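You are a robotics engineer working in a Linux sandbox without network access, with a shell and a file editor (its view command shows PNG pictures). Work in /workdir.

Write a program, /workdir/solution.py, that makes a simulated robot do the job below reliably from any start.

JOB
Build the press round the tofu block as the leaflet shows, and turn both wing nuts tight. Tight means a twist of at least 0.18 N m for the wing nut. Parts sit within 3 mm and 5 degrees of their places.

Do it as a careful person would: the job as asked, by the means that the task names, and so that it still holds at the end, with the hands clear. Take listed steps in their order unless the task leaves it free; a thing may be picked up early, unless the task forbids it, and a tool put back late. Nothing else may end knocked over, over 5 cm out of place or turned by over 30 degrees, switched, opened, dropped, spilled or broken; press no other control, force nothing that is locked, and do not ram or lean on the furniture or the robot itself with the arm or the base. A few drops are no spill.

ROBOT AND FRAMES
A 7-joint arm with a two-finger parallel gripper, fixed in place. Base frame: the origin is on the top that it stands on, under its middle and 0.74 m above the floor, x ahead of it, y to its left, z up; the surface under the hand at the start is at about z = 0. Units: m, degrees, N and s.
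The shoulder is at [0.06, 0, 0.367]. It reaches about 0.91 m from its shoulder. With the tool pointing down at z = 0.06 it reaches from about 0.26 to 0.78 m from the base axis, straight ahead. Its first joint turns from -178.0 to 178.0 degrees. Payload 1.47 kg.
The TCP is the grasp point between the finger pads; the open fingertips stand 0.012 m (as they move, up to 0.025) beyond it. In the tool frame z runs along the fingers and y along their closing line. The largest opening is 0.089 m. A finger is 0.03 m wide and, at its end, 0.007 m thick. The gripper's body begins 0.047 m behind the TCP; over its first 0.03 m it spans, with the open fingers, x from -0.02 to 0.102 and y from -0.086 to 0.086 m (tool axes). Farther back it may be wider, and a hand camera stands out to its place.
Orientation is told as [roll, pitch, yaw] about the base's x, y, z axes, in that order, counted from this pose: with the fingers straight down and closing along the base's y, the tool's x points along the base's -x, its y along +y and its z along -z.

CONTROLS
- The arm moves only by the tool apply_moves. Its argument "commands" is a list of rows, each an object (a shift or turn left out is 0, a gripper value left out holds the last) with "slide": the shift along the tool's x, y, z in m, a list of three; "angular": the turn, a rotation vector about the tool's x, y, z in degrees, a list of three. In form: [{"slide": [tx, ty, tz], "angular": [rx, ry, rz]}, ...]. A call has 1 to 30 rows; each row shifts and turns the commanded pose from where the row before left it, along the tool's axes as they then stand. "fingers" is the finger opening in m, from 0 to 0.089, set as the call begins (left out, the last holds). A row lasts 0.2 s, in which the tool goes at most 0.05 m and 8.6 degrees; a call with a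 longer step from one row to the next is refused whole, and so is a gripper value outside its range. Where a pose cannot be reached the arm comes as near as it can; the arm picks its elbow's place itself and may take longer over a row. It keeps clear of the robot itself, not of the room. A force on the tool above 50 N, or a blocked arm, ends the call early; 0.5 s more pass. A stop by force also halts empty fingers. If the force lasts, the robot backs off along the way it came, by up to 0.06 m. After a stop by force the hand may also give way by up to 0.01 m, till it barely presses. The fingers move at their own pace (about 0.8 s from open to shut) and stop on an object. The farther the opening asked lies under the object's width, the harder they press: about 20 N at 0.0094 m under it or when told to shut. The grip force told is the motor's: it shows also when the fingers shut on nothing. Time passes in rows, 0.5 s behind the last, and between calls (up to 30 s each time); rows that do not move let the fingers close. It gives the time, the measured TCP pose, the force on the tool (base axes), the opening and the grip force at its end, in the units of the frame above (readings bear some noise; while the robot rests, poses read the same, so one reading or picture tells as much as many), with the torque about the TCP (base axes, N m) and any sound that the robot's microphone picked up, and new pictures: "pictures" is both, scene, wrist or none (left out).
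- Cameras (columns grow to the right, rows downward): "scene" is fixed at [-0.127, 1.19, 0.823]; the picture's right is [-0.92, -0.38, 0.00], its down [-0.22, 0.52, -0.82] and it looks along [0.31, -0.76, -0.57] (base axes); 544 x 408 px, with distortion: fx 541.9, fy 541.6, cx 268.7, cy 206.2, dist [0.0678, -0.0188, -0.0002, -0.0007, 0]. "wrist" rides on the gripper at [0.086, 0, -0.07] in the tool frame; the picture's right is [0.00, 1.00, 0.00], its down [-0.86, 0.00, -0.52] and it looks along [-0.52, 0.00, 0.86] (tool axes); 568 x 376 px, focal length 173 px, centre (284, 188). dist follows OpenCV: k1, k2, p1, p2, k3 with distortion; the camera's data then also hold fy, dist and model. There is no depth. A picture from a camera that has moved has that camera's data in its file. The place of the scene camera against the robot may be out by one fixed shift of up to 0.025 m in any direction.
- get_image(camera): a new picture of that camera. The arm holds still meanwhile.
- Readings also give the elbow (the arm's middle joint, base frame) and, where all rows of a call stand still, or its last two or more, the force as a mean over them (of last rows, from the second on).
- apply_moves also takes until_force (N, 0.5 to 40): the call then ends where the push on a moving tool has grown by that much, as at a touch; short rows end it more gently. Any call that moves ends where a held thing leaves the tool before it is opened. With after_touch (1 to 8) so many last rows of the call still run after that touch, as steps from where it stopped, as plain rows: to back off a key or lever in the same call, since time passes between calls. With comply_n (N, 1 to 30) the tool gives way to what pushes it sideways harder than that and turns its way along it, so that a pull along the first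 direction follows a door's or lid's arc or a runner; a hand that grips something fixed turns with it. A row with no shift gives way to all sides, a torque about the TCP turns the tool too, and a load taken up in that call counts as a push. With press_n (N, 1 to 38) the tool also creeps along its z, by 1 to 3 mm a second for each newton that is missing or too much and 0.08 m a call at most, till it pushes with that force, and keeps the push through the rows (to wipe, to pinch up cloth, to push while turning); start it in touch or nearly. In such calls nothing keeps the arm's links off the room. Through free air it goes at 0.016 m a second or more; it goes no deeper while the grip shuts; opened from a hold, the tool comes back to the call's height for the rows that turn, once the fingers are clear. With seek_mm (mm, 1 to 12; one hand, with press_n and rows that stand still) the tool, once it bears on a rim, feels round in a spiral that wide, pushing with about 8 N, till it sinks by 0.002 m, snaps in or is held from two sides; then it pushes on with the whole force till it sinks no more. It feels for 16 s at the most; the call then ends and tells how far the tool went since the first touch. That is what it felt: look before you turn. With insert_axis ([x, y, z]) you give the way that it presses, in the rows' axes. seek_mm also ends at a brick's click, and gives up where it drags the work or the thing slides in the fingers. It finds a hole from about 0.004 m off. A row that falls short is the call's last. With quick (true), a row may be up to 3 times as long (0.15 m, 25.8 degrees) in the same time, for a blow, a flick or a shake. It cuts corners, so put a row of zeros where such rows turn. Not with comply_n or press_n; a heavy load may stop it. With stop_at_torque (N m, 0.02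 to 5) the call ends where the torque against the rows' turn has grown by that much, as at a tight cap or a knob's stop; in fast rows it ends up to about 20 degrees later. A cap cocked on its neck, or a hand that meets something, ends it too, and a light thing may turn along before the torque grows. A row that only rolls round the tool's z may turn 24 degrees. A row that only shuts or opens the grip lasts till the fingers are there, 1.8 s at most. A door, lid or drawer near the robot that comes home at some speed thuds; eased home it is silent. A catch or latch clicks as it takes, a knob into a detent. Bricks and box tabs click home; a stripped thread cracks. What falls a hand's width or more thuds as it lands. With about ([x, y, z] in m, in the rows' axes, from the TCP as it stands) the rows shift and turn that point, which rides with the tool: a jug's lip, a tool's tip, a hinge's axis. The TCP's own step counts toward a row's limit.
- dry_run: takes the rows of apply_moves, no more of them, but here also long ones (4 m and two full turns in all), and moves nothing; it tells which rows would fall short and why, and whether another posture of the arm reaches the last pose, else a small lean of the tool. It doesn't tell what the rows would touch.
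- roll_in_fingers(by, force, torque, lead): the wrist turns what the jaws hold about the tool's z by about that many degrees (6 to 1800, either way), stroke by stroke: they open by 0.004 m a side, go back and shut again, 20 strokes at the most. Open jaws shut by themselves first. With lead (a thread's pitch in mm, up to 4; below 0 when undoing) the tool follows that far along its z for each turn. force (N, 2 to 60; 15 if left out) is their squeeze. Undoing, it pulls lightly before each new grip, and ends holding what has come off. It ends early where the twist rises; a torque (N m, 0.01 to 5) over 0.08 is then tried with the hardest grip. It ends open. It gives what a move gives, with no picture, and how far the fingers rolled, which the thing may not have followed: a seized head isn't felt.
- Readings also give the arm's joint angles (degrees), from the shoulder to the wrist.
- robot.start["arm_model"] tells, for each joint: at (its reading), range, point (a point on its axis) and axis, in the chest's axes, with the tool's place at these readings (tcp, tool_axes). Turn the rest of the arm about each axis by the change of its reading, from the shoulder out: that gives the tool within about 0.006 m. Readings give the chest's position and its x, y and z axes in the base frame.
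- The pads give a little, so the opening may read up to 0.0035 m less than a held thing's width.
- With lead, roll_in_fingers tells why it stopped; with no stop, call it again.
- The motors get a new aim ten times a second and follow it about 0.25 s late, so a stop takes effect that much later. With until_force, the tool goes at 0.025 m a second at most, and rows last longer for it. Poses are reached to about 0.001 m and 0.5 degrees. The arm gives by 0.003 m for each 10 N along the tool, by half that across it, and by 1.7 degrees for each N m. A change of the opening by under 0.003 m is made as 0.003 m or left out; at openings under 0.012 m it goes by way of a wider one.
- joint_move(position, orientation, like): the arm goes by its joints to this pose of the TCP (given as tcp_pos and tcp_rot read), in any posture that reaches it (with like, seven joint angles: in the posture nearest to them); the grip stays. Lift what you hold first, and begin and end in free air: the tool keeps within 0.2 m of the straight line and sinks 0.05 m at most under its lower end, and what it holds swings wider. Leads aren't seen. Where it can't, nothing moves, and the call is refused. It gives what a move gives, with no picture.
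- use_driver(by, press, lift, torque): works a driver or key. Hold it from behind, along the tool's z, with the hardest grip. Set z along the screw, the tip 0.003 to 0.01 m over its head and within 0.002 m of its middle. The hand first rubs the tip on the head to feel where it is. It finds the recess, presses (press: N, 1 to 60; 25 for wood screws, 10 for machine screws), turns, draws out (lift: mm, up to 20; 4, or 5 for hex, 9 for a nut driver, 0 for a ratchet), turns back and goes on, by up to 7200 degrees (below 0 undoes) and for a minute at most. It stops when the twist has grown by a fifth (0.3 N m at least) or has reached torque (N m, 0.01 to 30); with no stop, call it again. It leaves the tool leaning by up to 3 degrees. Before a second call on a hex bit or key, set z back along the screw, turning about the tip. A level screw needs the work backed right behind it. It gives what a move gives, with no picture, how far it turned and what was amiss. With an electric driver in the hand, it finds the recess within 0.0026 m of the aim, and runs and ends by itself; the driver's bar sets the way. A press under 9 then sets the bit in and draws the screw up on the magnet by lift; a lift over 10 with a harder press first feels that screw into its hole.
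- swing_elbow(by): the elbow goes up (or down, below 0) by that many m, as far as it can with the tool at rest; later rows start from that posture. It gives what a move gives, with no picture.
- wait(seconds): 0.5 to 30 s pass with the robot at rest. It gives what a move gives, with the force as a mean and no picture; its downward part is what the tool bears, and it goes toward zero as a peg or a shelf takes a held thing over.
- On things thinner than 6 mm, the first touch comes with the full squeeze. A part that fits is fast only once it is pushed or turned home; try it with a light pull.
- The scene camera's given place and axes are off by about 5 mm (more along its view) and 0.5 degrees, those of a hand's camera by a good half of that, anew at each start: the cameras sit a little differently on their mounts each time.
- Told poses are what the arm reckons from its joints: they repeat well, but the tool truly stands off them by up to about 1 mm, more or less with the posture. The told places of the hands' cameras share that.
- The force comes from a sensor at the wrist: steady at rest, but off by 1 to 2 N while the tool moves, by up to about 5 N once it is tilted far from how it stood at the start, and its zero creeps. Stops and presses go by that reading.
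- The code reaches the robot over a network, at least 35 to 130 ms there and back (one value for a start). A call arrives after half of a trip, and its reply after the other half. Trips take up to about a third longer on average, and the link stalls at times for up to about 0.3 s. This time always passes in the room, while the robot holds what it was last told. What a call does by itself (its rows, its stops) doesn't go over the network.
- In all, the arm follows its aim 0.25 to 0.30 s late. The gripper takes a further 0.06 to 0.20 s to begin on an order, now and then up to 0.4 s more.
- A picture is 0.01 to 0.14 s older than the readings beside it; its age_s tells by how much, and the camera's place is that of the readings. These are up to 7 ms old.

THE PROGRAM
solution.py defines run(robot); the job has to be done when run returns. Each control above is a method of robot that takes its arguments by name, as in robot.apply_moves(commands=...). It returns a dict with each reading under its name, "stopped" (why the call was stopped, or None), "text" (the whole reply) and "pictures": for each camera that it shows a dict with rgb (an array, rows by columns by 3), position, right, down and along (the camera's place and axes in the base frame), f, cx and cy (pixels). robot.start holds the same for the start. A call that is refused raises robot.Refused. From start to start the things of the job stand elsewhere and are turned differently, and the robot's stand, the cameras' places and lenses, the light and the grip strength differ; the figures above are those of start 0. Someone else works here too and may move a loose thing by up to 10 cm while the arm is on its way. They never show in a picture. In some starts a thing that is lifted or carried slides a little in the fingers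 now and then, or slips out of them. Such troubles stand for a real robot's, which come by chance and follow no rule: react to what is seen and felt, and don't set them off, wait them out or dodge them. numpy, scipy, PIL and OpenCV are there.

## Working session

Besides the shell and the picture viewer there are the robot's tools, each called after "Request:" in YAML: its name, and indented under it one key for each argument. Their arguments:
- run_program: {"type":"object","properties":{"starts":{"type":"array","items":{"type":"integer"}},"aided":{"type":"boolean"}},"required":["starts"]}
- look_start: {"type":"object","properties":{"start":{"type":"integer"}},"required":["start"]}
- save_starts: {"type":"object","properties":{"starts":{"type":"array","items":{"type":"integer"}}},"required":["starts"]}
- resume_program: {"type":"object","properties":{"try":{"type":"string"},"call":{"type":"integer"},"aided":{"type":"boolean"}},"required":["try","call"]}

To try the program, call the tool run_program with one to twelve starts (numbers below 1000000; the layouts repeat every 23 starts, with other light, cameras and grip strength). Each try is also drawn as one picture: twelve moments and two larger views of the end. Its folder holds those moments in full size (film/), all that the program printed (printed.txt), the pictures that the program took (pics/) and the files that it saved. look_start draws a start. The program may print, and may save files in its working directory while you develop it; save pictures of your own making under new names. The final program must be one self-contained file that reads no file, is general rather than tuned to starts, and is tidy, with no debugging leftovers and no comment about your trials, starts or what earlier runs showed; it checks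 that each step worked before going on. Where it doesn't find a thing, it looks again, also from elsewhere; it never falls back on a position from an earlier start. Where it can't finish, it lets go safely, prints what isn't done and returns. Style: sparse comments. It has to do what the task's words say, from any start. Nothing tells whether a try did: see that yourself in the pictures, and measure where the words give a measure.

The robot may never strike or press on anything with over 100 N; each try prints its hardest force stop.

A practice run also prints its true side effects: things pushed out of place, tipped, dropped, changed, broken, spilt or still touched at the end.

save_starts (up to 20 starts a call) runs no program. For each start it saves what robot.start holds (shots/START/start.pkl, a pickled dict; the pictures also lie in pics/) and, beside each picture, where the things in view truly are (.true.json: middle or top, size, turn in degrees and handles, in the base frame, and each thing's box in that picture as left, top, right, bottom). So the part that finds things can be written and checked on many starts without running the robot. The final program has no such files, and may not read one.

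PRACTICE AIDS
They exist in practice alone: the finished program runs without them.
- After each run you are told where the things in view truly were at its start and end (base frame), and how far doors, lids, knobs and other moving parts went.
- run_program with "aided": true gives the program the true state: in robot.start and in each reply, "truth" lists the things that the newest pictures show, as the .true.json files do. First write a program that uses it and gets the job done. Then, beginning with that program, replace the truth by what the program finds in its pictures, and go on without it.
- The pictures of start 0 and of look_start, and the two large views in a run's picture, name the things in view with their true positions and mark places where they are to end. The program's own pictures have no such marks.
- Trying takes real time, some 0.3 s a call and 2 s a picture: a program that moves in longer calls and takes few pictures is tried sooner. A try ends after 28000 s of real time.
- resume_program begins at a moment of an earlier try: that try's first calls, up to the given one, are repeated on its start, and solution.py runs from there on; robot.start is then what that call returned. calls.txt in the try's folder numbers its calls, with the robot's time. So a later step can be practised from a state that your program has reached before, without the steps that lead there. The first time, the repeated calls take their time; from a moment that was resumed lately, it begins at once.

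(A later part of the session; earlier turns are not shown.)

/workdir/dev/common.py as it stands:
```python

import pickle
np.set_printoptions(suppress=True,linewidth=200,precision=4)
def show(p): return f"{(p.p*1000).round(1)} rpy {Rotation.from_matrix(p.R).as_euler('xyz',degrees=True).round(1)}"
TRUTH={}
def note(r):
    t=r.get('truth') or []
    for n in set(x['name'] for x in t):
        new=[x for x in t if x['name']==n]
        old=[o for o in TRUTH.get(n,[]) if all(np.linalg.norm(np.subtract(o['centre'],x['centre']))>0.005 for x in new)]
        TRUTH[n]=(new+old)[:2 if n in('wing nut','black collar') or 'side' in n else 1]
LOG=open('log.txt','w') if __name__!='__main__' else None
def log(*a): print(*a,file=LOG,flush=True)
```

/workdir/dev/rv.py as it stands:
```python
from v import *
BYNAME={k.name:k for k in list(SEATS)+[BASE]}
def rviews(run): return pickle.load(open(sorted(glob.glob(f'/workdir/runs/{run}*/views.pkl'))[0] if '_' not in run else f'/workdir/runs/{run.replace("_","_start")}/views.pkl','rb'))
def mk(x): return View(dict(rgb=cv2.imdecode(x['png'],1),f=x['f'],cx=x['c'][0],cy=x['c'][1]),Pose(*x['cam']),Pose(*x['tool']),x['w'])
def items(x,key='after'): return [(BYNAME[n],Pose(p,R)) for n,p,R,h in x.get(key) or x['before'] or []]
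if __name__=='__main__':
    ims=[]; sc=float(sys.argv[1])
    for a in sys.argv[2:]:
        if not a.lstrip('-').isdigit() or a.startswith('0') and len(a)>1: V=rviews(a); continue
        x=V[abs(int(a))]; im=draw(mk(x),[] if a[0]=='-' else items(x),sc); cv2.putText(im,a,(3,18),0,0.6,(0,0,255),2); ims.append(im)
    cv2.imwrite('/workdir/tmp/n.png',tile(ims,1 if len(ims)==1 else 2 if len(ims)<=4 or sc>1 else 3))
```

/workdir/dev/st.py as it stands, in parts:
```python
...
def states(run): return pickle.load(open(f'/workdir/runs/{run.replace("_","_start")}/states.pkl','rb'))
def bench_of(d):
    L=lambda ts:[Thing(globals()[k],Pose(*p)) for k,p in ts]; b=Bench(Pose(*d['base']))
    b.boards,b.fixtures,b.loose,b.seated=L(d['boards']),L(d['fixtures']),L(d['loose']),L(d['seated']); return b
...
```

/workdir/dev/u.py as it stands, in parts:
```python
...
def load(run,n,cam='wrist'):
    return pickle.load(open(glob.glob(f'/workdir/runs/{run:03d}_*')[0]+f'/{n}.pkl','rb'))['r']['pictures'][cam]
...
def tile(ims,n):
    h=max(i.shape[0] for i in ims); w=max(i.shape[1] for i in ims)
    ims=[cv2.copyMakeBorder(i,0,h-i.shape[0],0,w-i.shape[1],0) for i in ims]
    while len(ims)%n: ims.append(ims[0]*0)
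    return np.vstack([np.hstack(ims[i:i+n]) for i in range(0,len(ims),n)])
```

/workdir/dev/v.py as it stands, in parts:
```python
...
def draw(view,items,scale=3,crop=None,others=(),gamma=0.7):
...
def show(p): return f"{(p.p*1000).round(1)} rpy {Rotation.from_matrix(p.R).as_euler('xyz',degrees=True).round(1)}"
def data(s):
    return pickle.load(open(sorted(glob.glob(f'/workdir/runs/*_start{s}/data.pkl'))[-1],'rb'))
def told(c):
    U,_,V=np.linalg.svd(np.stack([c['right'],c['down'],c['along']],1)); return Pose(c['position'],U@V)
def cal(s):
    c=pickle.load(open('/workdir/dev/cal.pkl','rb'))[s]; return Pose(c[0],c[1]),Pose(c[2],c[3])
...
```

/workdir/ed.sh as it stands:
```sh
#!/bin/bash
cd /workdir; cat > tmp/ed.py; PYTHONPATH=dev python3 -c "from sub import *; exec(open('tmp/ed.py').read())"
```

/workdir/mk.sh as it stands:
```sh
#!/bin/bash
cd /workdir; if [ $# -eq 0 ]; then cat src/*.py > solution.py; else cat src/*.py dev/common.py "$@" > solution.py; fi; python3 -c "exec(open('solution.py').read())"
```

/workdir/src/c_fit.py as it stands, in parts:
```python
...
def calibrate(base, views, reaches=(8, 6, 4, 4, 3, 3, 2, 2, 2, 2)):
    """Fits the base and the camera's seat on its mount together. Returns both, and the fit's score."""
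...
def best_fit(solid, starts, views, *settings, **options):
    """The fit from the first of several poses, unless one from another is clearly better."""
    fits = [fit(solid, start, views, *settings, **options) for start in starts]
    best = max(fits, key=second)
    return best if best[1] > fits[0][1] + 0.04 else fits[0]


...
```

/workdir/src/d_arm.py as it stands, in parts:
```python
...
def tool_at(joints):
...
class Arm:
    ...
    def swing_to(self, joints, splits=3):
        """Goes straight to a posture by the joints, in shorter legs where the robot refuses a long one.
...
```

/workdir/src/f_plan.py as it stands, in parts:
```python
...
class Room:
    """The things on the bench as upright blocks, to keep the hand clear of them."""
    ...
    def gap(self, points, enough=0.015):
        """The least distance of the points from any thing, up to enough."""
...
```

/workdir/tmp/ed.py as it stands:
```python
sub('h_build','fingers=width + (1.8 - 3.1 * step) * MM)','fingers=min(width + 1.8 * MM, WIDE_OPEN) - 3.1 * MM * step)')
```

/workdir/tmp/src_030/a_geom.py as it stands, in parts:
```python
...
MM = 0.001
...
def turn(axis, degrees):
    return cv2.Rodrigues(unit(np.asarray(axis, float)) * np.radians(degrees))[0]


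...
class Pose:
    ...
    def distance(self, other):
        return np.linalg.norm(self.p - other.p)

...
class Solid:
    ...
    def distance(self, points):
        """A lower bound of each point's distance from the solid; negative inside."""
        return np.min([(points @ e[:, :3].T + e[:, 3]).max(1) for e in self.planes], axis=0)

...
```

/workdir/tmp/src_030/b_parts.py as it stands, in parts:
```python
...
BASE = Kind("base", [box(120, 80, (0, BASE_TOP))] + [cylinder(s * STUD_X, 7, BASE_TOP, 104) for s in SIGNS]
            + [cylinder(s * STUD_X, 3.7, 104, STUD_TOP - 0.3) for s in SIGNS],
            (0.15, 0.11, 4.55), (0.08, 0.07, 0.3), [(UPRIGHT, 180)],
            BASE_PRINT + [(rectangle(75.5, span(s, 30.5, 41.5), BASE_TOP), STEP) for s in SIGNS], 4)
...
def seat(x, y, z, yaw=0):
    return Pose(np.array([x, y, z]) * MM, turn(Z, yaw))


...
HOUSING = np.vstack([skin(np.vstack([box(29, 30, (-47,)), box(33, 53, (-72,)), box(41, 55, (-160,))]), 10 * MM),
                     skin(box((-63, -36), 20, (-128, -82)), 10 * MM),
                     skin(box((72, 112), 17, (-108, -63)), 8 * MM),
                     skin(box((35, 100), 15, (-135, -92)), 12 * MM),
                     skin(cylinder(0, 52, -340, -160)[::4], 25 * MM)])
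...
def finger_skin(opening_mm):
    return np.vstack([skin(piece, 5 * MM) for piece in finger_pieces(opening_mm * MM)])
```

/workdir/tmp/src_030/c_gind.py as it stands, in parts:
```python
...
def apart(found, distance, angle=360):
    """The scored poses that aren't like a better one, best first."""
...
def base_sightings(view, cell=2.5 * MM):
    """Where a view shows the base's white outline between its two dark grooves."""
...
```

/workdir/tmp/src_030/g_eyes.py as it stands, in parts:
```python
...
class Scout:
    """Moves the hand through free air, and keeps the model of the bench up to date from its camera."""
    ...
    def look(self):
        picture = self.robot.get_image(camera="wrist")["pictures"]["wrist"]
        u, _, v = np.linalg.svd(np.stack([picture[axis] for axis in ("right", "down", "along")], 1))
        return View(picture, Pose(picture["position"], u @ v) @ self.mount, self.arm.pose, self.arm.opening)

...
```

```bash
cd /workdir; ls runs/036_start12 runs/036_start12/film; cat > dev/t31.py <<'E'
from st import *
from rv import rviews
for r in ('036_12','035_12','034_12'):
    V=rviews(r)
    for i,x in enumerate(V[:25]):
        for t in x['truth'] or []:
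            if t['name']=='tofu press base': print(r,i,t['centre'],t['yaw'])
S=states('036_12'); d=S[sorted(S)[0]]; b=bench_of(d)
a=np.array([14,-35,-2,161,0,54,-109.]); g=np.array([-6,-6,31,149,-169,-45,-164.])
room=Room(b); out=np.vstack([finger_skin(89),HOUSING])
for q in np.linspace(a,g,15):
    t=tool_at(q); print(q.round(),(t.p*1000).round(),t.z.round(2),round(room.gap(t(out),0.1)*1000),round(t(out)[:,2].min()*1000))
E
cd dev; python3 t31.py
```

```text
runs/036_start12:
calls.txt
film
film.png
log.txt
pics
printed.txt
solution.py
states.pkl
views.pkl

runs/036_start12/film:
00_0s.png
01_6s.png
02_12s.png
03_19s.png
04_27s.png
05_33s.png
06_46s.png
07_58s.png
08_64s.png
09_98s.png
10_103s.png
11_108s.png
036_12 0 [0.302, 0.333, 0.07] -89.0
036_12 1 [0.302, 0.333, 0.07] -89.0
036_12 2 [0.302, 0.333, 0.07] -89.0
036_12 3 [0.302, 0.333, 0.07] -89.0
036_12 4 [0.302, 0.333, 0.07] -89.0
036_12 5 [0.302, 0.333, 0.07] -89.0
036_12 6 [0.302, 0.333, 0.07] -89.0
036_12 7 [0.302, 0.333, 0.07] -89.0
036_12 8 [0.302, 0.333, 0.07] -89.0
036_12 9 [0.302, 0.333, 0.07] -89.0
036_12 10 [0.302, 0.333, 0.07] -89.0
036_12 11 [0.302, 0.333, 0.07] -89.0
036_12 12 [0.302, 0.333, 0.07] -89.0
036_12 13 [0.302, 0.333, 0.07] -89.0
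036_12 14 [0.302, 0.333, 0.07] -89.0
036_12 15 [0.296, 0.337, 0.07] -91.0
036_12 16 [0.296, 0.337, 0.07] -91.0
035_12 0 [0.302, 0.333, 0.07] -89.0
035_12 1 [0.302, 0.333, 0.07] -89.0
035_12 2 [0.302, 0.333, 0.07] -89.0
035_12 3 [0.302, 0.333, 0.07] -89.0
035_12 4 [0.302, 0.333, 0.07] -89.0
035_12 5 [0.302, 0.333, 0.07] -89.0
035_12 6 [0.302, 0.333, 0.07] -89.0
035_12 7 [0.302, 0.333, 0.07] -89.0
035_12 8 [0.302, 0.333, 0.07] -89.0
035_12 9 [0.302, 0.333, 0.07] -89.0
035_12 10 [0.302, 0.333, 0.07] -89.0
035_12 11 [0.302, 0.333, 0.07] -89.0
035_12 12 [0.302, 0.333, 0.07] -89.0
035_12 13 [0.302, 0.333, 0.07] -89.0
035_12 14 [0.302, 0.333, 0.07] -89.0
035_12 15 [0.302, 0.333, 0.07] -89.0
035_12 16 [0.302, 0.333, 0.07] -89.0
034_12 0 [0.302, 0.333, 0.07] -89.0
034_12 1 [0.302, 0.333, 0.07] -89.0
034_12 2 [0.302, 0.333, 0.07] -89.0
034_12 3 [0.302, 0.333, 0.07] -89.0
034_12 4 [0.302, 0.333, 0.07] -89.0
034_12 5 [0.302, 0.333, 0.07] -89.0
034_12 6 [0.302, 0.333, 0.07] -89.0
034_12 7 [0.302, 0.333, 0.07] -89.0
034_12 8 [0.302, 0.333, 0.07] -89.0
034_12 9 [0.302, 0.333, 0.07] -89.0
034_12 10 [0.302, 0.333, 0.07] -89.0
034_12 11 [0.302, 0.333, 0.07] -89.0
034_12 12 [0.302, 0.333, 0.07] -89.0
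034_12 13 [0.302, 0.333, 0.07] -89.0
034_12 14 [0.302, 0.333, 0.07] -89.0
034_12 15 [0.302, 0.333, 0.07] -89.0
034_12 16 [0.302, 0.333, 0.07] -89.0
034_12 17 [0.302, 0.333, 0.07] -89.0
034_12 18 [0.302, 0.333, 0.07] -89.0
034_12 19 [0.302, 0.333, 0.07] -89.0
034_12 20 [0.302, 0.333, 0.07] -89.0
034_12 21 [0.302, 0.333, 0.07] -89.0
034_12 22 [0.302, 0.333, 0.07] -89.0
034_12 23 [0.302, 0.333, 0.07] -89.0
034_12 24 [0.302, 0.333, 0.07] -89.0
[  14.  -35.   -2.  161.    0.   54. -109.] [327.  61. 252.] [-0.    0.02 -1.  ] 100 239
[  13.  -33.    0.  160.  -12.   47. -113.] [365.  42. 261.] [ 0.14 -0.13 -0.98] 100 245
[  11.  -31.    3.  159.  -24.   40. -117.] [402.  38. 275.] [ 0.3  -0.22 -0.93] 100 257
[  10.  -29.    5.  158.  -36.   33. -121.] [433.  48. 289.] [ 0.44 -0.26 -0.86] 100 266
[   8.  -27.    7.  158.  -48.   26. -125.] [456.  72. 301.] [ 0.57 -0.23 -0.79] 100 271
[   7.  -25.   10.  157.  -60.   19. -129.] [468. 104. 306.] [ 0.66 -0.16 -0.73] 100 270
[   5.  -23.   12.  156.  -72.   12. -133.] [467. 141. 303.] [ 0.71 -0.05 -0.7 ] 100 262
[   4.  -20.   14.  155.  -84.    4. -136.] [453. 177. 293.] [ 0.71  0.08 -0.7 ] 100 249
[   3.  -18.   17.  154.  -97.   -3. -140.] [427. 206. 277.] [ 0.66  0.2  -0.73] 85 232
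[   1.  -16.   19.  153. -109.  -10. -144.] [391. 225. 256.] [ 0.56  0.29 -0.78] 77 213
[  -0.  -14.   22.  152. -121.  -17. -148.] [349. 229. 235.] [ 0.42  0.34 -0.84] 60 196
[  -2.  -12.   24.  152. -133.  -24. -152.] [305. 218. 216.] [ 0.26  0.34 -0.9 ] 62 183
[  -3.  -10.   26.  151. -145.  -31. -156.] [265. 192. 203.] [ 0.1   0.28 -0.95] 65 176
[  -5.   -8.   29.  150. -157.  -38. -160.] [232. 154. 198.] [-0.05  0.17 -0.98] 61 177
[  -6.   -6.   31.  149. -169.  -45. -164.] [210. 108. 201.] [-0.16  0.01 -0.99] 36 186
```

```bash
cd /workdir; grep -E "^ *(j|m) (38|40|41) " runs/035_start12/log.txt runs/036_start12/log.txt | cut -c1-220; grep -n "" runs/036_start12/calls.txt | sed -n 38,44p | cut -c1-200; grep -n -B3 -A25 "mount_part tofu" runs/036_start13/log.txt | cut -c1-230
```

```text
runs/035_start12/log.txt:      j 38 t 60.7 [327.  59. 250.] [  13.  -35.   -1.  161.   -0.   54. -110.] [ 1. -0. -1.  0. -1. -0.  1.] w 88.8 g 0.0 
runs/035_start12/log.txt:      j 40 t 94.7 [207. 104. 198.] [ -15.  -13.   40.  153. -165.  -43. -168.] [ 1. -0. -1.  0. -0.  0. -0.] w 88.8 g 0.0 
runs/035_start12/log.txt:     m 41 4 [ 6.9  0.  79.3] {'fingers': 0.089} t 96.7 [207.4 104.4 118.3] [-0.1, -5.0, -179.4] w 88.8 g 0.0 F [0.1, -0.3, -0.2] T [0.06, 0.0, -0.02] 
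runs/036_start12/log.txt:      j 38 t 63.7 [327.  59. 250.] [  13.  -35.   -1.  161.   -0.   54. -110.] [ 1.  0. -1.  0. -1. -0.  1.] w 88.8 g 0.0 
runs/036_start12/log.txt:      j 40 t 97.8 [207. 104. 200.] [ -10.   -6.   35.  149. -169.  -45. -164.] [ 4.  0. -4.  0. -0.  0.  0.] w 88.8 g 0.0 
runs/036_start12/log.txt:     m 41 4 [13.8  0.  78.4] {'fingers': 0.089} t 99.2 [206.3 103.4 119.5] [0.1, -10.1, -179.2] w 88.8 g 0.0 F [0.1, -0.4, 0.5] T [0.06, -0.01, -0.01] 
38:38 63.7 s joint_move
39:39 63.7 s get_image
40:40 97.8 s joint_move
41:41 99.2 s apply_moves
42:42 99.3 s get_image
43:43 102.1 s apply_moves
44:44 102.2 s get_image
55-     collar [297.9  98.1  20.2] rpy [-20.   -8.1 -19.6]
56-     wing nut [310.7 -38.2  19.1] rpy [89.6  0.1 11.4]
57-     wing nut [ 330.8 -184.1   19.1] rpy [90.6 -2.6 64.9]
58:> mount_part tofu call 39
59- > find tofu call 39
60- > attempt tofu [196.2  32.6  27.7] rpy [-0.   0.  90.3] call 39
61-  > approach tofu [196.2  32.6  27.7] rpy [-0.   0.  90.3] . call 39
62-   > travel [195.1  32.6 200.5] rpy [180.   15.    0.3] [195.1  32.6  60.8] rpy [180.   15.    0.3] [195.1  32.6  32. ] rpy [180.   15.    0.3] call 39
63-   refused joint_move it found no way there; nothing moved [ -76.  -29.   71.  155. -150.  -55.  146.]
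64-      j 40 t 101.5 [485.  -2. 319.] [-39. -32.  34. 158. -76.  -1.  18.] [ 0.  0. -0. -0. -0.  0.  0.] w 88.6 g 0.1 
65-   refused joint_move it found no way there; nothing moved [ -76.  -29.   71.  155. -150.  -55.  146.]
66-      j 41 t 103.7 [388.  66. 221.] [ -58.  -31.   52.  157. -113.  -28.   82.] [-0. -0.  0. -0. -0. -0.  0.] w 88.6 g 0.0 
67-   refused joint_move it found no way there; nothing moved [ -76.  -29.   71.  155. -150.  -55.  146.]
68-      j 42 t 105.2 [293.  61. 191.] [ -67.  -30.   62.  156. -132.  -42.  114.] [-1. -1.  0.  0.  1. -1. -1.] w 88.6 g 0.1 
69-   refused joint_move it found no way there; nothing moved [ -76.  -29.   71.  155. -150.  -55.  146.]
70-   refused joint_move it found no way there; nothing moved [ -76.  -29.   71.  155. -150.  -55.  146.]
71-      j 43 t 107.1 [243.  50. 190.] [ -72.  -30.   66.  156. -140.  -49.  130.] [-1. -1.  0.  0.  1. -1. -2.] w 88.6 g 0.1 
72-   refused joint_move it found no way there; nothing moved [ -76.  -29.   71.  155. -150.  -55.  146.]
73-      j 44 t 108.2 [218.  42. 194.] [ -75.  -30.   69.  156. -145.  -53.  137.] [-1. -2.  0.  0.  1. -1. -2.] w 88.6 g 0.0 
74-   refused joint_move it found no way there; nothing moved [ -76.  -29.   71.  155. -150.  -55.  146.]
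75-   refused joint_move it found no way there; nothing moved [ -76.  -31.   70.  156. -147.  -55.  140.]
76-      j 45 t 109.8 [268.  44. 198.] [ -76.  -22.   70.  150. -147.  -47.  140.] [-2. -2.  1.  0.  2. -1. -3.] w 88.6 g 0.0 
77-   refused joint_move it found no way there; nothing moved [ -76.  -29.   71.  155. -150.  -55.  146.]
78-      j 46 t 110.8 [231.  39. 198.] [ -77.  -27.   70.  153. -147.  -52.  142.] [-0. -1.  0.  0.  1. -1. -1.] w 88.6 g 0.0 
79-   refused joint_move it found no way there; nothing moved [ -76.  -29.   71.  155. -150.  -55.  146.]
80-      j 47 t 111.8 [213.  36. 199.] [ -77.  -29.   71.  154. -148.  -54.  143.] [-0. -1. -0.  0.  1. -0. -2.] w 88.6 g 0.0 
81-   refused joint_move it found no way there; nothing moved [ -76.  -29.   71.  155. -150.  -55.  146.]
82-   refused joint_move it found no way there; nothing moved [ -77.  -30.   70.  155. -149.  -55.  144.]
83-      j 48 t 113.4 [223.  38. 224.] [ -77.  -35.   70.  150. -149.  -61.  144.] [-0. -2. -0.  0.  1. -1. -2.] w 88.6 g 0.1 
```

```bash
cd /workdir; cat dev/rs.py; cat dev/e32.py | head -30
```

```text
"rs.py run call [experiment.py]: builds solution.py that resumes from a logged state"
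import sys,glob,pickle,os
run,call=sys.argv[1],int(sys.argv[2])
S=pickle.load(open(glob.glob(f'/workdir/runs/{run.replace("_","_start")}{"" if "_" in run else "*"}/states.pkl')[0],'rb'))
keys=[k for k in S if k[0]==call]
if not keys: print(list(S)); sys.exit(1)
t=f"\n_D={S[keys[0]]!r}\n_N0[0]={call}\n"
if len(sys.argv)>3: t+=open(sys.argv[3]).read()+"\ndef _run(robot):\n    b=Builder(robot); exp(b,*_restore(b,_D))\n"
else: t+="Builder.survey=lambda s:_restore(s,_D)\n"
open('/workdir/tmp/rs_.py','w').write(t); os.system('/workdir/mk.sh dev/trace.py tmp/rs_.py'); print(keys)
def run(robot):
    s=Scout(robot); a=s.arm; D=[]
    def rec(tag): D.append((tag,a.pose.p,a.pose.R,a.joints,a.reply['elbow'],a.stopped))
    for r,az,side in [(0.24,-38,90),(0.21,4,75),(0.17,0,90),(0.21,0,0),(0.21,-30,180),(0.3,0,90),(0.45,30,90),(0.45,-60,0)]:
        tool=pointing_down(around_shoulder(az,r,0.21),az+side)
        J,L=postures(tool)
        ok=L[:,:7].max(1)<0.97; J=J[ok]; L=L[ok]
        idx=[np.argmin(L[:,-1])]
        for _ in range(3):
            idx.append(np.argmax(cdist(J[:,3:],J[idx][:,3:]).min(1)-200*L[:,-1]**4))
        for i in idx:
            try:
                s.rise()
                if not any(all(map(a.swing_to,route[1:])) for route in sorted(joint_routes(a.joints,J[i]),key=s.risk)[:3]): continue
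                rec('start'); a.rest(3); rec('rest')
                for k in range(3): a.shift(-1*MM*Z); rec('tiny')
                for k in range(3): a.shift(-0.02*Z,0.01); rec('down')
                a.shift(0.06*Z,0.004); rec('up')
            except Failed as e: print(e)
    pickle.dump(D,open('d.pkl','wb'))
```

```bash
cd /workdir; cat > dev/e33.py <<'E'
def run(robot):
    s=Scout(robot); a=s.arm
    def base():
        return [(t['centre'],t['yaw']) for t in robot.get_image(camera='scene')['truth'] if 'base' in t['name']]
    q0=a.joints.copy(); g=np.array([-10,-6,35,149,-169,-45,-164.])
    print(base())
    for q in np.linspace(q0,g,9)[1:]: a.swing_to(q)
    print('legs',base(),a.reply['clock'])
    for q in np.linspace(g,q0,9)[1:]: a.swing_to(q)
    print('back',base(),a.reply['clock'])
    a.swing_to(g); print('one',base(),a.reply['clock'],a.reply['text'][:600])
    a.swing_to(q0); print('one back',base(),a.reply['clock'])
E
./mk.sh dev/e33.py
```

```text
(no output)
```

Request:
resume_program:
  try: "036_start12"
  call: 39
  aided: true

```text
start 12: the program ran to its end; ended at 92 s after 23 calls; force stops 0; side effects: none; picture: runs/037_start12/film.png
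truly, at the start (base frame, m): tofu press base middle [0.302, 0.333, 0.07], turned -89.0 degrees; tofu block middle [0.208, 0.104, 0.028], turned -89.0 degrees; long mould side middle [0.198, 0.62, 0.041], turned -90.0 degrees; short mould side middle [0.348, 0.62, 0.037], turned -90.0 degrees; black collar middle [0.273, 0.112, 0.016], turned -173.0 degrees; long mould side middle [0.273, 0.62, 0.041], turned -90.0 degrees; short mould side middle [0.423, 0.62, 0.037], turned -90.0 degrees; black collar middle [0.456, 0.06, 0.016], turned 22.0 degrees; press lid middle [0.235, -0.077, 0.03], turned 34.0 degrees; press bar middle [0.404, 0.031, 0.018], turned -89.0 degrees; wing nut middle [0.461, -0.063, 0.019], turned 126.0 degrees; wing nut middle [0.362, -0.139, 0.009], turned 105.0 degrees; green board middle [0.313, 0.64, 0.011], turned -90.0 degrees; tofu press leaflet middle [0.59, 0.388, 0.133], turned -90.0 degrees
truly, at the end (base frame, m): tofu press base middle [0.302, 0.333, 0.07], turned -89.0 degrees; tofu block middle [0.208, 0.104, 0.028], turned -89.0 degrees; long mould side middle [0.198, 0.62, 0.041], turned -90.0 degrees; short mould side middle [0.348, 0.62, 0.037], turned -90.0 degrees; black collar middle [0.273, 0.112, 0.016], turned -173.0 degrees; long mould side middle [0.273, 0.62, 0.041], turned -90.0 degrees; short mould side middle [0.423, 0.62, 0.037], turned -90.0 degrees; black collar middle [0.456, 0.06, 0.016], turned 22.0 degrees; press lid middle [0.235, -0.077, 0.03], turned 34.0 degrees; press bar middle [0.404, 0.031, 0.018], turned -89.0 degrees; wing nut middle [0.461, -0.063, 0.019], turned 126.0 degrees; wing nut middle [0.362, -0.139, 0.009], turned 105.0 degrees; teal board middle [0.304, 0.03, 0.005], turned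 -89.0 degrees; tofu press leaflet middle [0.59, 0.388, 0.133], turned -90.0 degrees
[([0.302, 0.333, 0.07], -89.0)]
legs [([0.302, 0.333, 0.07], -89.0)] 73.4
back [([0.302, 0.333, 0.07], -89.0)] 83.1
one [([0.302, 0.333, 0.07], -89.0)] 87.4 clock: 87.4
tcp_pos: [0.2097, 0.1059, 0.2]
tcp_rot: [-0.6, -9.6, -179.9]
ft_force: [0.2, -0.2, 0.0]
ft_torque: [0.03, 0.01, -0.01]
gripper_width: 0.0888
gripper_force: 0.1
joint angles: [-5.9, -5.7, 30.9, 149.0, -169.4, -45.0, -163.5]
elbow: [0.0781, 0.025, 0.663]
chest position: [-0.0, -0.0001, 0.3671]
chest axes: [[1.0, 0.0, 0.0], [0.0, 1.0, 0.0], [0.0, 0.0, 1.0]]
one back [([0.302, 0.333, 0.07], -89.0)] 91.5
```

```bash
cd /workdir; ls shots | wc -l; ls shots | tr '\n' ' '; cat > dev/t32.py <<'E'
from rv import *
import os
def stats(v):
    g=v.rgb.astype(np.float32)[:250]
    hp=g-cv2.GaussianBlur(g,(0,0),1.5); noise=np.median(np.abs(hp))*1.48
    L=np.log(v.tone[:250]); 
    def grad(L): return np.sqrt((np.gradient(L,axis=0)**2+np.gradient(L,axis=1)**2).mean(2))
    g1=grad(L); g2=grad(cv2.GaussianBlur(L,(0,0),1.5))
    m=(g2>np.percentile(g2,97))&(g1>=cv2.dilate(g1,np.ones((3,3)))*0.93)
    r=np.median(g1[m]/g2[m]); sig=1.5/np.sqrt(r*r-1)
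    return g.mean(),noise,np.median(g1),np.percentile(g1,90),np.percentile(g1,98),sig
for r in ['030_1','030_2','030_4','034_12','034_13','034_16','034_17','034_20','034_22','035_8','035_0']:
    V=rviews(r); print(r,len(V),np.mean([stats(mk(x)) for x in V[7:10]],0).round(4))
E
cd dev; python3 t32.py; python3 rv.py 1.0 035_8 -7 -8 034_16 -7 -8 034_13 -7 -8; grep -n "study_base" ../runs/035_start8/log.txt
```

```text
23
0 1 10 11 12 13 14 15 16 17 18 19 2 20 21 22 3 4 5 6 7 8 9 030_1 103 [108.9634   1.2433   0.0116   0.0798   0.2572   0.9035]
030_2 136 [119.4956   2.4816   0.0149   0.0784   0.2502   0.8803]
030_4 202 [111.7927   2.204    0.0142   0.0703   0.2741   0.725 ]
034_12 67 [102.6697   2.4604   0.016    0.0771   0.2541   0.8497]
034_13 98 [97.7518  2.7398  0.018   0.0739  0.2694  0.7718]
034_16 148 [97.2571  1.1128  0.0113  0.0647  0.1945  1.1162]
034_17 117 [95.079   2.5107  0.0169  0.0713  0.2315  0.8794]
034_20 98 [105.9049   2.7788   0.0172   0.0771   0.233    0.9632]
034_22 110 [117.3979   2.6833   0.0161   0.0722   0.2136   1.004 ]
035_8 26 [114.2314   1.4175   0.0121   0.0707   0.196    1.1695]
035_0 17 [99.5519  2.4309  0.0168  0.0718  0.2679  0.8161]
18: > study_base [347.6 288.    0. ] rpy [ 0.  0. 87.] call 15
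30: > study_base [-141.7 -234.8    0. ] rpy [ 0.  0. 90.] call 26
60: > study_base [347.6 288.    0. ] rpy [ 0.  0. 87.] call 54
72: > study_base [284.7 286.7   0. ] rpy [ 0.  0. 87.] call 65
```

View /workdir/tmp/n.png

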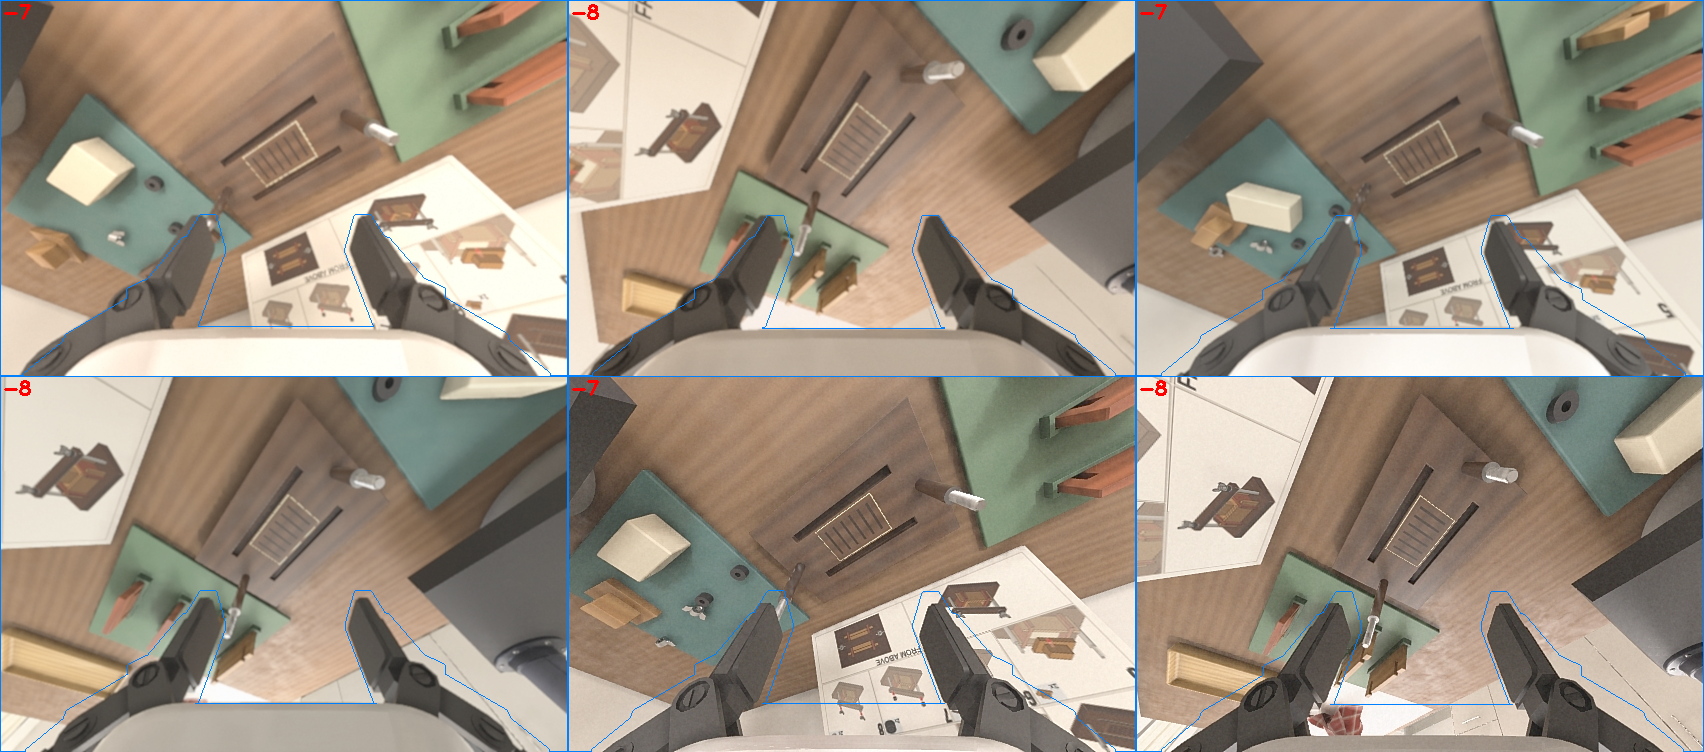

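```bash
cd /workdir; cat > dev/t33.py <<'E'
from rv import *
def stats(rgb):
    g=rgb.astype(np.float32)[:250]
    hp=g-cv2.GaussianBlur(g,(0,0),1.5); noise=np.median(np.abs(hp))*1.48
    L=np.log(cv2.GaussianBlur(g+25,(0,0),0.6))
    def grad(L): return np.sqrt((np.gradient(L,axis=0)**2+np.gradient(L,axis=1)**2).mean(2))
    g1=grad(L); g2=grad(cv2.GaussianBlur(L,(0,0),1.5))
    m=(g2>np.percentile(g2,97))&(g1>=cv2.dilate(g1,np.ones((3,3)))*0.93)
    r=np.median(g1[m]/g2[m]); sig=1.5/np.sqrt(r*r-1)
    return g.mean(),noise,np.median(g1),np.percentile(g1,90),np.percentile(g1,98),np.percentile(g1,98)/np.percentile(g2,98),sig
if __name__=='__main__':
  R=[]
  for f in glob.glob('/workdir/shots/*/start.pkl'):
    d=pickle.load(open(f,'rb')); R.append((int(f.split('/')[-2]),*stats(d['pictures']['wrist']['rgb'])))
  for r in sorted(R,key=lambda r:r[-1]): print(np.round(r,3))
E
cd dev; python3 t33.py
```

```text
[ 4.    89.51   2.475  0.018  0.081  0.272  2.072  0.769]
[ 14.    134.992   2.798   0.014   0.083   0.298   1.784   0.811]
[ 18.    130.082   2.274   0.016   0.088   0.284   1.935   0.82 ]
[ 13.    113.626   3.273   0.02    0.092   0.29    1.929   0.822]
[  3.    121.202   2.318   0.014   0.074   0.232   1.819   0.824]
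[  2.    132.025   2.377   0.012   0.069   0.257   1.797   0.827]
[  5.    184.729   2.44    0.012   0.076   0.265   1.812   0.853]
[ 12.    101.267   2.645   0.017   0.072   0.221   1.724   0.86 ]
[ 19.    162.082   2.262   0.012   0.049   0.186   1.647   0.865]
[  0.    120.255   2.751   0.016   0.074   0.237   1.76    0.87 ]
[17.    92.932  2.81   0.019  0.083  0.238  1.743  0.878]
[  7.    144.174   2.08    0.015   0.094   0.25    1.68    0.886]
[  1.    106.754   1.561   0.014   0.078   0.249   1.764   0.89 ]
[ 21.    105.827   2.898   0.018   0.063   0.182   1.6     0.925]
[ 22.    133.75    2.716   0.015   0.06    0.203   1.623   0.962]
[ 10.    116.043   2.327   0.016   0.076   0.203   1.596   0.996]
[ 20.    118.078   2.5     0.014   0.044   0.135   1.46    1.009]
[  9.    118.415   1.644   0.015   0.089   0.215   1.56    1.039]
[11.    93.253  1.52   0.014  0.08   0.203  1.564  1.058]
[ 16.    114.592   1.444   0.013   0.081   0.214   1.541   1.101]
[  6.    127.054   1.898   0.013   0.063   0.168   1.459   1.127]
[ 15.    160.459   1.878   0.012   0.081   0.21    1.487   1.156]
[  8.    120.369   1.743   0.014   0.082   0.191   1.465   1.19 ]
```

```bash
cd /workdir; ./ed.sh <<'E'
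sub('c_fit','''        self.colours = np.log(self.tone) @''','''        sharpness = steepest(np.log(self.tone)) / steepest(cv2.GaussianBlur(np.log(self.tone), (0, 0), 1.5))
        self.gain = np.clip((1.9 / sharpness) ** 2, 1, 1.8)  # Makes up for a soft lens.
        self.colours = np.log(self.tone) @''')
sub('c_fit','''class View:''','''def steepest(image):
    return np.percentile(np.hypot(*np.gradient(image[:len(image) * 2 // 3].mean(2))), 98) + 1e-9


class View:''')
sub('c_fit','(peaks[best] - 0.012)','(peaks[best] * self.view.gain - 0.012)')
E
cat > dev/t34.py <<'E'
from rv import *
V=rviews('035_8')
for i,g in ((7,(347.6,288,87)),(10,(-141.7,-234.8,90)),(20,(347.6,288,87)),(23,(284.7,286.7,87))):
    vs=[mk(x) for x in V[i:i+3]]; G=seat(g[0],g[1],0,g[2])
    a=calibrate(G,vs)[2]; gs=[v.gain for v in vs]
    for v in vs: v.gain=1
    print(np.round(gs,2),round(a,2),round(calibrate(G,vs)[2],2))
d=data(0); print(set(x['tag'] for x in d['D']))
E
cd dev; python3 t34.py; ls ../runs/*/data.pkl | wc -l
```

```text
[1.7  1.63 1.71] 0.27 0.27
[1.8 1.8 1.8] 0.16 0.09
[1.71 1.61 1.72] 0.26 0.23
[1.74 1.63 1.7 ] 0.24 0.2
{'black collar', 'press lid', 'high press bar', 'high long mould side', 'high short mould side', 'short mould side', 'high wing nut', 'press bar', 'tofu block', 'survey', 'high black collar', 'wing nut', 'long mould side', 'base', 'start', 'high tofu block', 'high press lid'}
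23
```

```bash
cd /workdir; cat > dev/t34.py <<'E'
from rv import *
V=rviews('035_8')
i,g=(7,(347.6,288,87))
vs=[mk(x) for x in V[i:i+3]]; G=seat(g[0],g[1],0,g[2])
B,S,sc=calibrate(G,vs); print(show(B),show(S),sc,[t for t in V[i]['truth'] if 'base' in t['name']],[show(p) for p in cal(8)])
ims=[draw(v,[(BASE,G)],1.8,560) for v in vs]
for v in vs: v.camera=v.camera@S
cv2.imwrite('../tmp/n.png',tile(ims+[draw(v,[(BASE,B)],1.8,560) for v in vs],3))
E
cd dev; python3 t34.py
```

```text
[348.3 283.8   0. ] rpy [ 0.  0. 88.] [ 6.2 -4.2  6.4] rpy [-0.7 -0.6 -0.7] 0.270226676120779 [{'name': 'tofu press base', 'centre': [0.351, 0.279, 0.07], 'size': [0.24, 0.16, 0.14], 'yaw': -91.0, 'tilt': 0, 'foot_top_z': [0.0, 0.14]}] ['[351.3 279.8  -0. ] rpy [  0.   -0.  -91.2]', '[1.9 3.4 5.3] rpy [-0.2  0.2 -0.1]']
```

View /workdir/tmp/n.png

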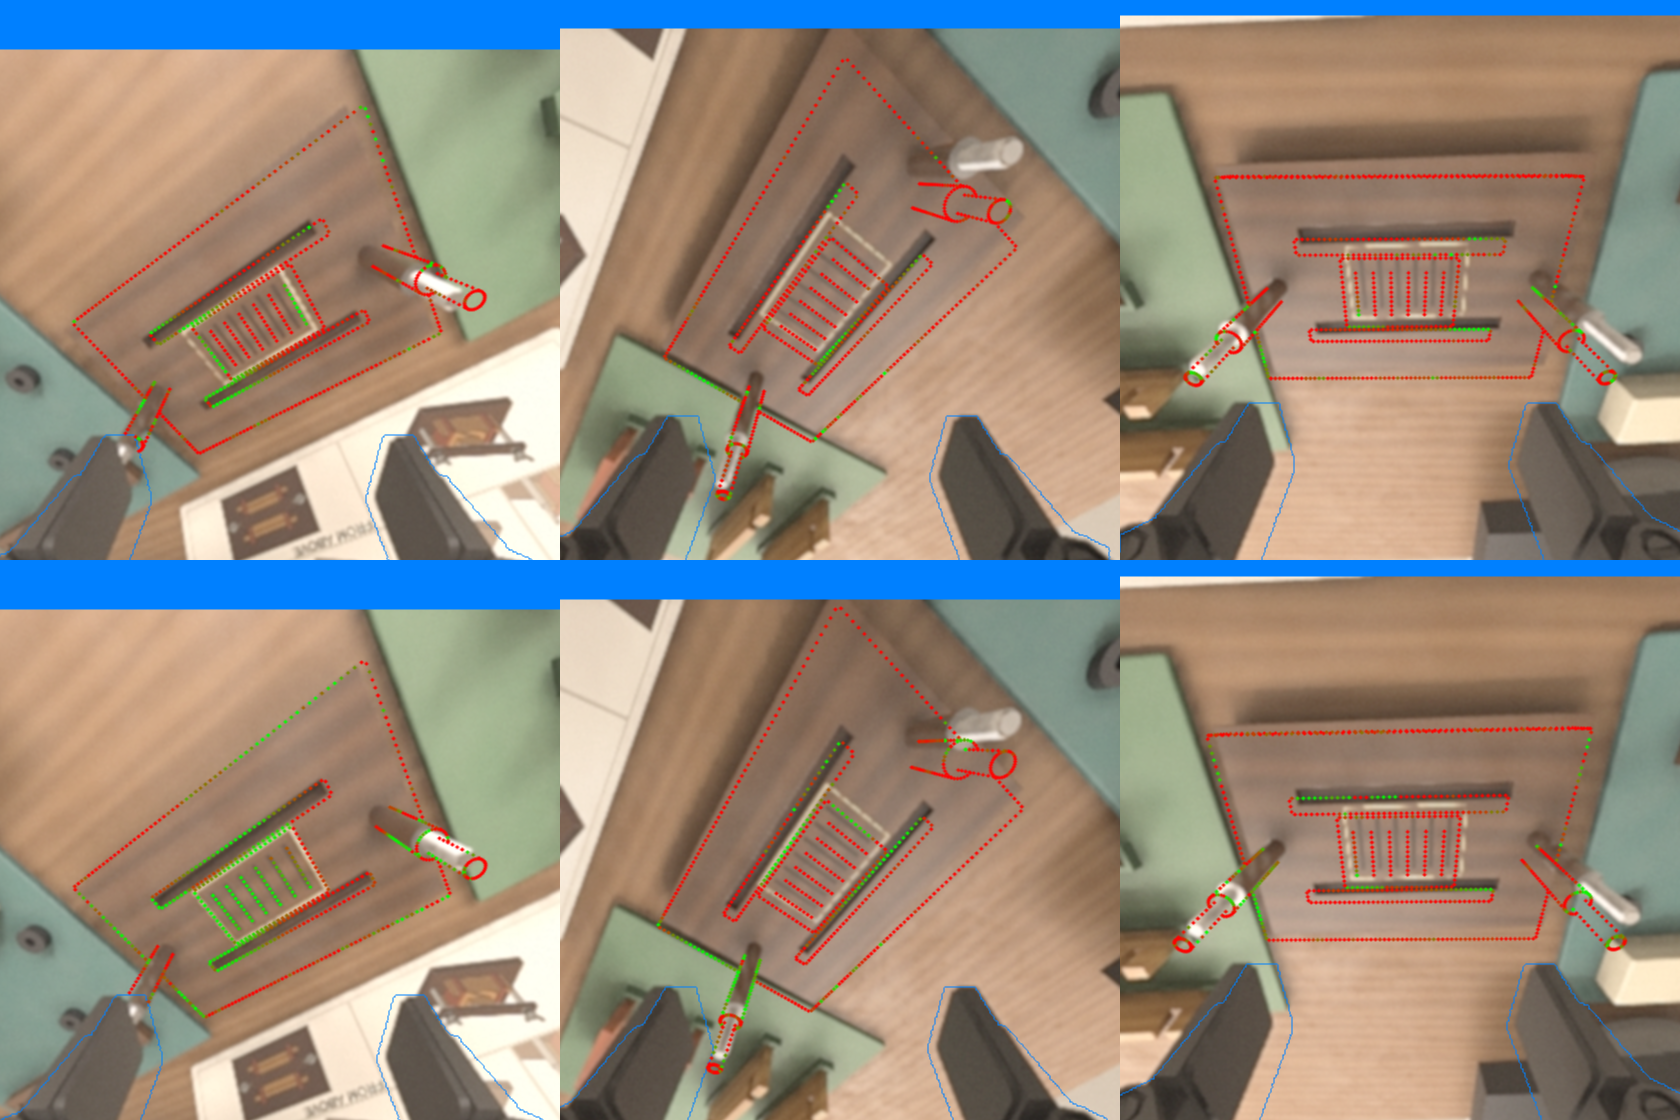

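```bash
cd /workdir; ./ed.sh <<'E'
sub('c_fit','''def calibrate(base, views, reaches=(8, 6, 4, 4, 3, 3, 2, 2, 2, 2)):''','''def calibrate(base, seat, views, reaches=(5, 4, 3, 3, 2, 2, 2, 2)):''')
sub('c_fit','''    cameras, seat, moved, score = [view.camera for view in views], Pose(), np.zeros(12), 0.0
''','''    cameras, score = [view.camera for view in views], 0.0
    moved = np.concatenate([np.zeros(6), seat.p, cv2.Rodrigues(seat.R)[0].ravel()])
''')
sub('c_fit','''def sightings(kind,''','''def rough_calibration(views):
    """The base's pose and the shift of the camera on its mount that explain where each view shows the base."""
    apparent = [best_fit(BASE, [pose for _, pose in itertools.islice(apart(base_sightings(view), 2 * MM, 2), 4)],
                         [view], slack=(20, 20, 10, 0.01, 0.01, 30))[0] for view in views]
    effects = np.vstack([np.column_stack([X, Y, -view.camera.R]) for view in views])
    solution = np.linalg.lstsq(effects, np.concatenate([pose.p for pose in apparent]), rcond=None)[0]
    return Pose([*solution[:2], 0], apparent[0].R), Pose(solution[2:])


def sightings(kind,''')
sub('g_eyes','base, _, score = calibrate(guess, views)','base, mount, score = calibrate(*rough_calibration(views), views)')
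sub('g_eyes','calibrate(base, views + [self.look()])','calibrate(base, mount, views + [self.look()])')
E
cat > dev/t34.py <<'E'
from rv import *
rng=np.random.default_rng(0)
def test(name,vs):
    B,S,sc=calibrate(*rough_calibration(vs),vs); out=[]
    cams=[v.camera@S for v in vs]
    for k in range(4):
        off=Pose(rng.uniform(-8,8,3)*MM,turn(rng.normal(size=3),0.7))
        for v,c in zip(vs,cams): v.camera=c@off
        b,s,c2=calibrate(*rough_calibration(vs),vs); out.append((round(b.distance(B)*1000,1),round(c2,2)))
    for v,c in zip(vs,cams): v.camera=c
    g=vs[0].gain
    for v in vs: v.gain=1
    print(name,round(g,2),(S.p*1000).round(1),round(sc,2),round(calibrate(B,Pose(),vs)[2],2),np.array(out).T.tolist(),flush=True)
for r in ['035_8','034_16','034_13']: test(r,[mk(x) for x in rviews(r)[7:10]])
for s in range(23):
    d=data(s); test(s,[View(x['pic'],told(x['pic']),Pose(x['p'],x['R']),x['w']) for x in d['D'] if x['tag']=='base'][:3])
E
cd dev; export OMP_NUM_THREADS=1 OPENBLAS_NUM_THREADS=1; time python3 t34.py
```

```text
Traceback (most recent call last):
  File "<string>", line 1, in <module>
    from sub import *; exec(open('tmp/ed.py').read())
                       ~~~~^^^^^^^^^^^^^^^^^^^^^^^^^^
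  File "<string>", line 6, in <module>
  File "/workdir/dev/sub.py", line 2, in sub
    f='/workdir/'+(f if '/' in f else f'src/{f}.py'); s=open(f).read(); assert s.count(a)==1,(f,a,s.count(a)); open(f,'w').write(s.replace(a,b))
                                                                               ^^^^^^^^^^^^^
AssertionError: ('/workdir/src/c_fit.py', 'def sightings(kind,', 0)
Traceback (most recent call last):
  File "/workdir/dev/t34.py", line 14, in <module>
    for r in ['035_8','034_16','034_13']: test(r,[mk(x) for x in rviews(r)[7:10]])
                                          ~~~~^^^^^^^^^^^^^^^^^^^^^^^^^^^^^^^^^^^^
  File "/workdir/dev/t34.py", line 4, in test
    B,S,sc=calibrate(*rough_calibration(vs),vs); out=[]
                      ^^^^^^^^^^^^^^^^^
NameError: name 'rough_calibration' is not defined

real	0m0.873s
user	0m0.691s
sys	0m0.076s
```

```bash
cd /workdir; ./ed.sh <<'E'
sub('c_gind','''def sightings(kind,''','''def rough_calibration(views):
    """The base's pose and the shift of the camera on its mount that explain where each view shows the base."""
    apparent = [best_fit(BASE, [pose for _, pose in itertools.islice(apart(base_sightings(view), 2 * MM, 2), 4)],
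                         [view], slack=(20, 20, 10, 0.01, 0.01, 30))[0] for view in views]
    effects = np.vstack([np.column_stack([X, Y, -view.camera.R]) for view in views])
    solution = np.linalg.lstsq(effects, np.concatenate([pose.p for pose in apparent]), rcond=None)[0]
    return Pose([*solution[:2], 0], apparent[0].R), Pose(solution[2:])


def sightings(kind,''')
sub('g_eyes','base, _, score = calibrate(guess, views)','base, mount, score = calibrate(*rough_calibration(views), views)')
sub('g_eyes','calibrate(base, views + [self.look()])','calibrate(base, mount, views + [self.look()])')
E
cd dev; export OMP_NUM_THREADS=1 OPENBLAS_NUM_THREADS=1; time python3 t34.py
```

```text
035_8 1.7 [1.3 4.1 5. ] 0.73 0.69 [[0.1, 0.0, 0.0, 0.0], [0.73, 0.73, 0.73, 0.73]]
034_16 1.61 [ 0.3  0.2 -1.9] 0.73 0.69 [[0.0, 0.0, 0.0, 0.0], [0.73, 0.73, 0.73, 0.73]]
034_13 1.28 [ 0.9 -2.2  6.6] 0.76 0.75 [[0.0, 0.0, 0.0, 0.0], [0.76, 0.76, 0.76, 0.76]]
0 1.16 [ 1.   2.9 -3.4] 0.75 0.74 [[0.0, 0.0, 0.0, 0.0], [0.75, 0.75, 0.75, 0.75]]
1 1.12 [-1.5 -1.   6.8] 0.73 0.71 [[0.0, 0.0, 0.0, 0.0], [0.73, 0.73, 0.73, 0.73]]
2 1.21 [-1.2  2.1  2.9] 0.73 0.71 [[0.0, 0.0, 0.0, 0.0], [0.73, 0.73, 0.73, 0.73]]
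3 1.07 [ 0.5 -2.5  0.8] 0.74 0.73 [[0.0, 0.0, 0.0, 0.0], [0.74, 0.74, 0.74, 0.74]]
4 1.0 [ 0.1 -1.7  6.9] 0.74 0.74 [[0.0, 0.0, 0.0, 0.0], [0.74, 0.74, 0.74, 0.74]]
5 1.23 [0.4 0.8 0.7] 0.77 0.76 [[0.0, 0.0, 0.0, 0.0], [0.77, 0.77, 0.77, 0.77]]
6 1.67 [-2.7  1.2 -0.6] 0.74 0.7 [[0.0, 0.0, 0.0, 0.0], [0.74, 0.74, 0.74, 0.74]]
7 1.19 [ 0.6 -0.5 10. ] 0.74 0.73 [[0.0, 0.0, 0.0, 0.0], [0.74, 0.74, 0.74, 0.74]]
8 1.6 [1.6 3.9 4.9] 0.74 0.7 [[0.0, 0.0, 0.0, 0.0], [0.74, 0.74, 0.74, 0.74]]
9 1.65 [-1.5  2.6 -1. ] 0.73 0.7 [[0.0, 0.0, 0.0, 0.0], [0.73, 0.73, 0.73, 0.73]]
10 1.5 [ 2.   2.3 -4.1] 0.73 0.7 [[0.0, 0.0, 0.0, 0.0], [0.73, 0.73, 0.73, 0.73]]
11 1.43 [-1.5  3.2 -3.9] 0.72 0.69 [[0.0, 0.0, 0.0, 0.0], [0.72, 0.72, 0.72, 0.72]]
12 1.23 [ 0.8  1.5 -1. ] 0.74 0.73 [[0.0, 0.0, 0.0, 0.0], [0.74, 0.74, 0.74, 0.74]]
13 1.14 [ 1.1 -2.5  6.8] 0.76 0.75 [[0.0, 0.0, 0.0, 0.0], [0.76, 0.76, 0.76, 0.76]]
14 1.3 [-0.8  1.8 -7.6] 0.75 0.73 [[0.0, 0.0, 0.0, 0.0], [0.75, 0.75, 0.75, 0.75]]
15 1.55 [0.8 2.9 2. ] 0.75 0.73 [[0.0, 0.0, 0.0, 0.0], [0.75, 0.75, 0.75, 0.75]]
16 1.63 [ 0.1  0.2 -1.8] 0.73 0.7 [[0.0, 0.0, 0.0, 0.0], [0.73, 0.73, 0.73, 0.73]]
17 1.37 [ 0.   2.  -4.1] 0.75 0.73 [[0.0, 0.0, 0.0, 0.0], [0.75, 0.75, 0.75, 0.75]]
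18 1.11 [-0.8  1.4 -6.2] 0.75 0.75 [[0.0, 0.0, 0.0, 0.0], [0.75, 0.75, 0.75, 0.75]]
19 1.37 [ 0.7 -2.1 -1.1] 0.74 0.72 [[0.0, 0.0, 0.0, 0.0], [0.74, 0.74, 0.74, 0.74]]
20 1.32 [2.7 1.2 2.2] 0.72 0.69 [[0.0, 0.0, 0.0, 0.0], [0.72, 0.72, 0.72, 0.72]]
21 1.22 [2.1 0.7 0.8] 0.72 0.7 [[0.0, 0.0, 0.0, 0.0], [0.72, 0.72, 0.72, 0.72]]
22 1.47 [ 1.3  3.1 -1.2] 0.73 0.7 [[0.0, 0.0, 0.0, 0.0], [0.73, 0.73, 0.73, 0.73]]
real	2m19.668s
user	2m10.154s
sys	0m1.004s
```

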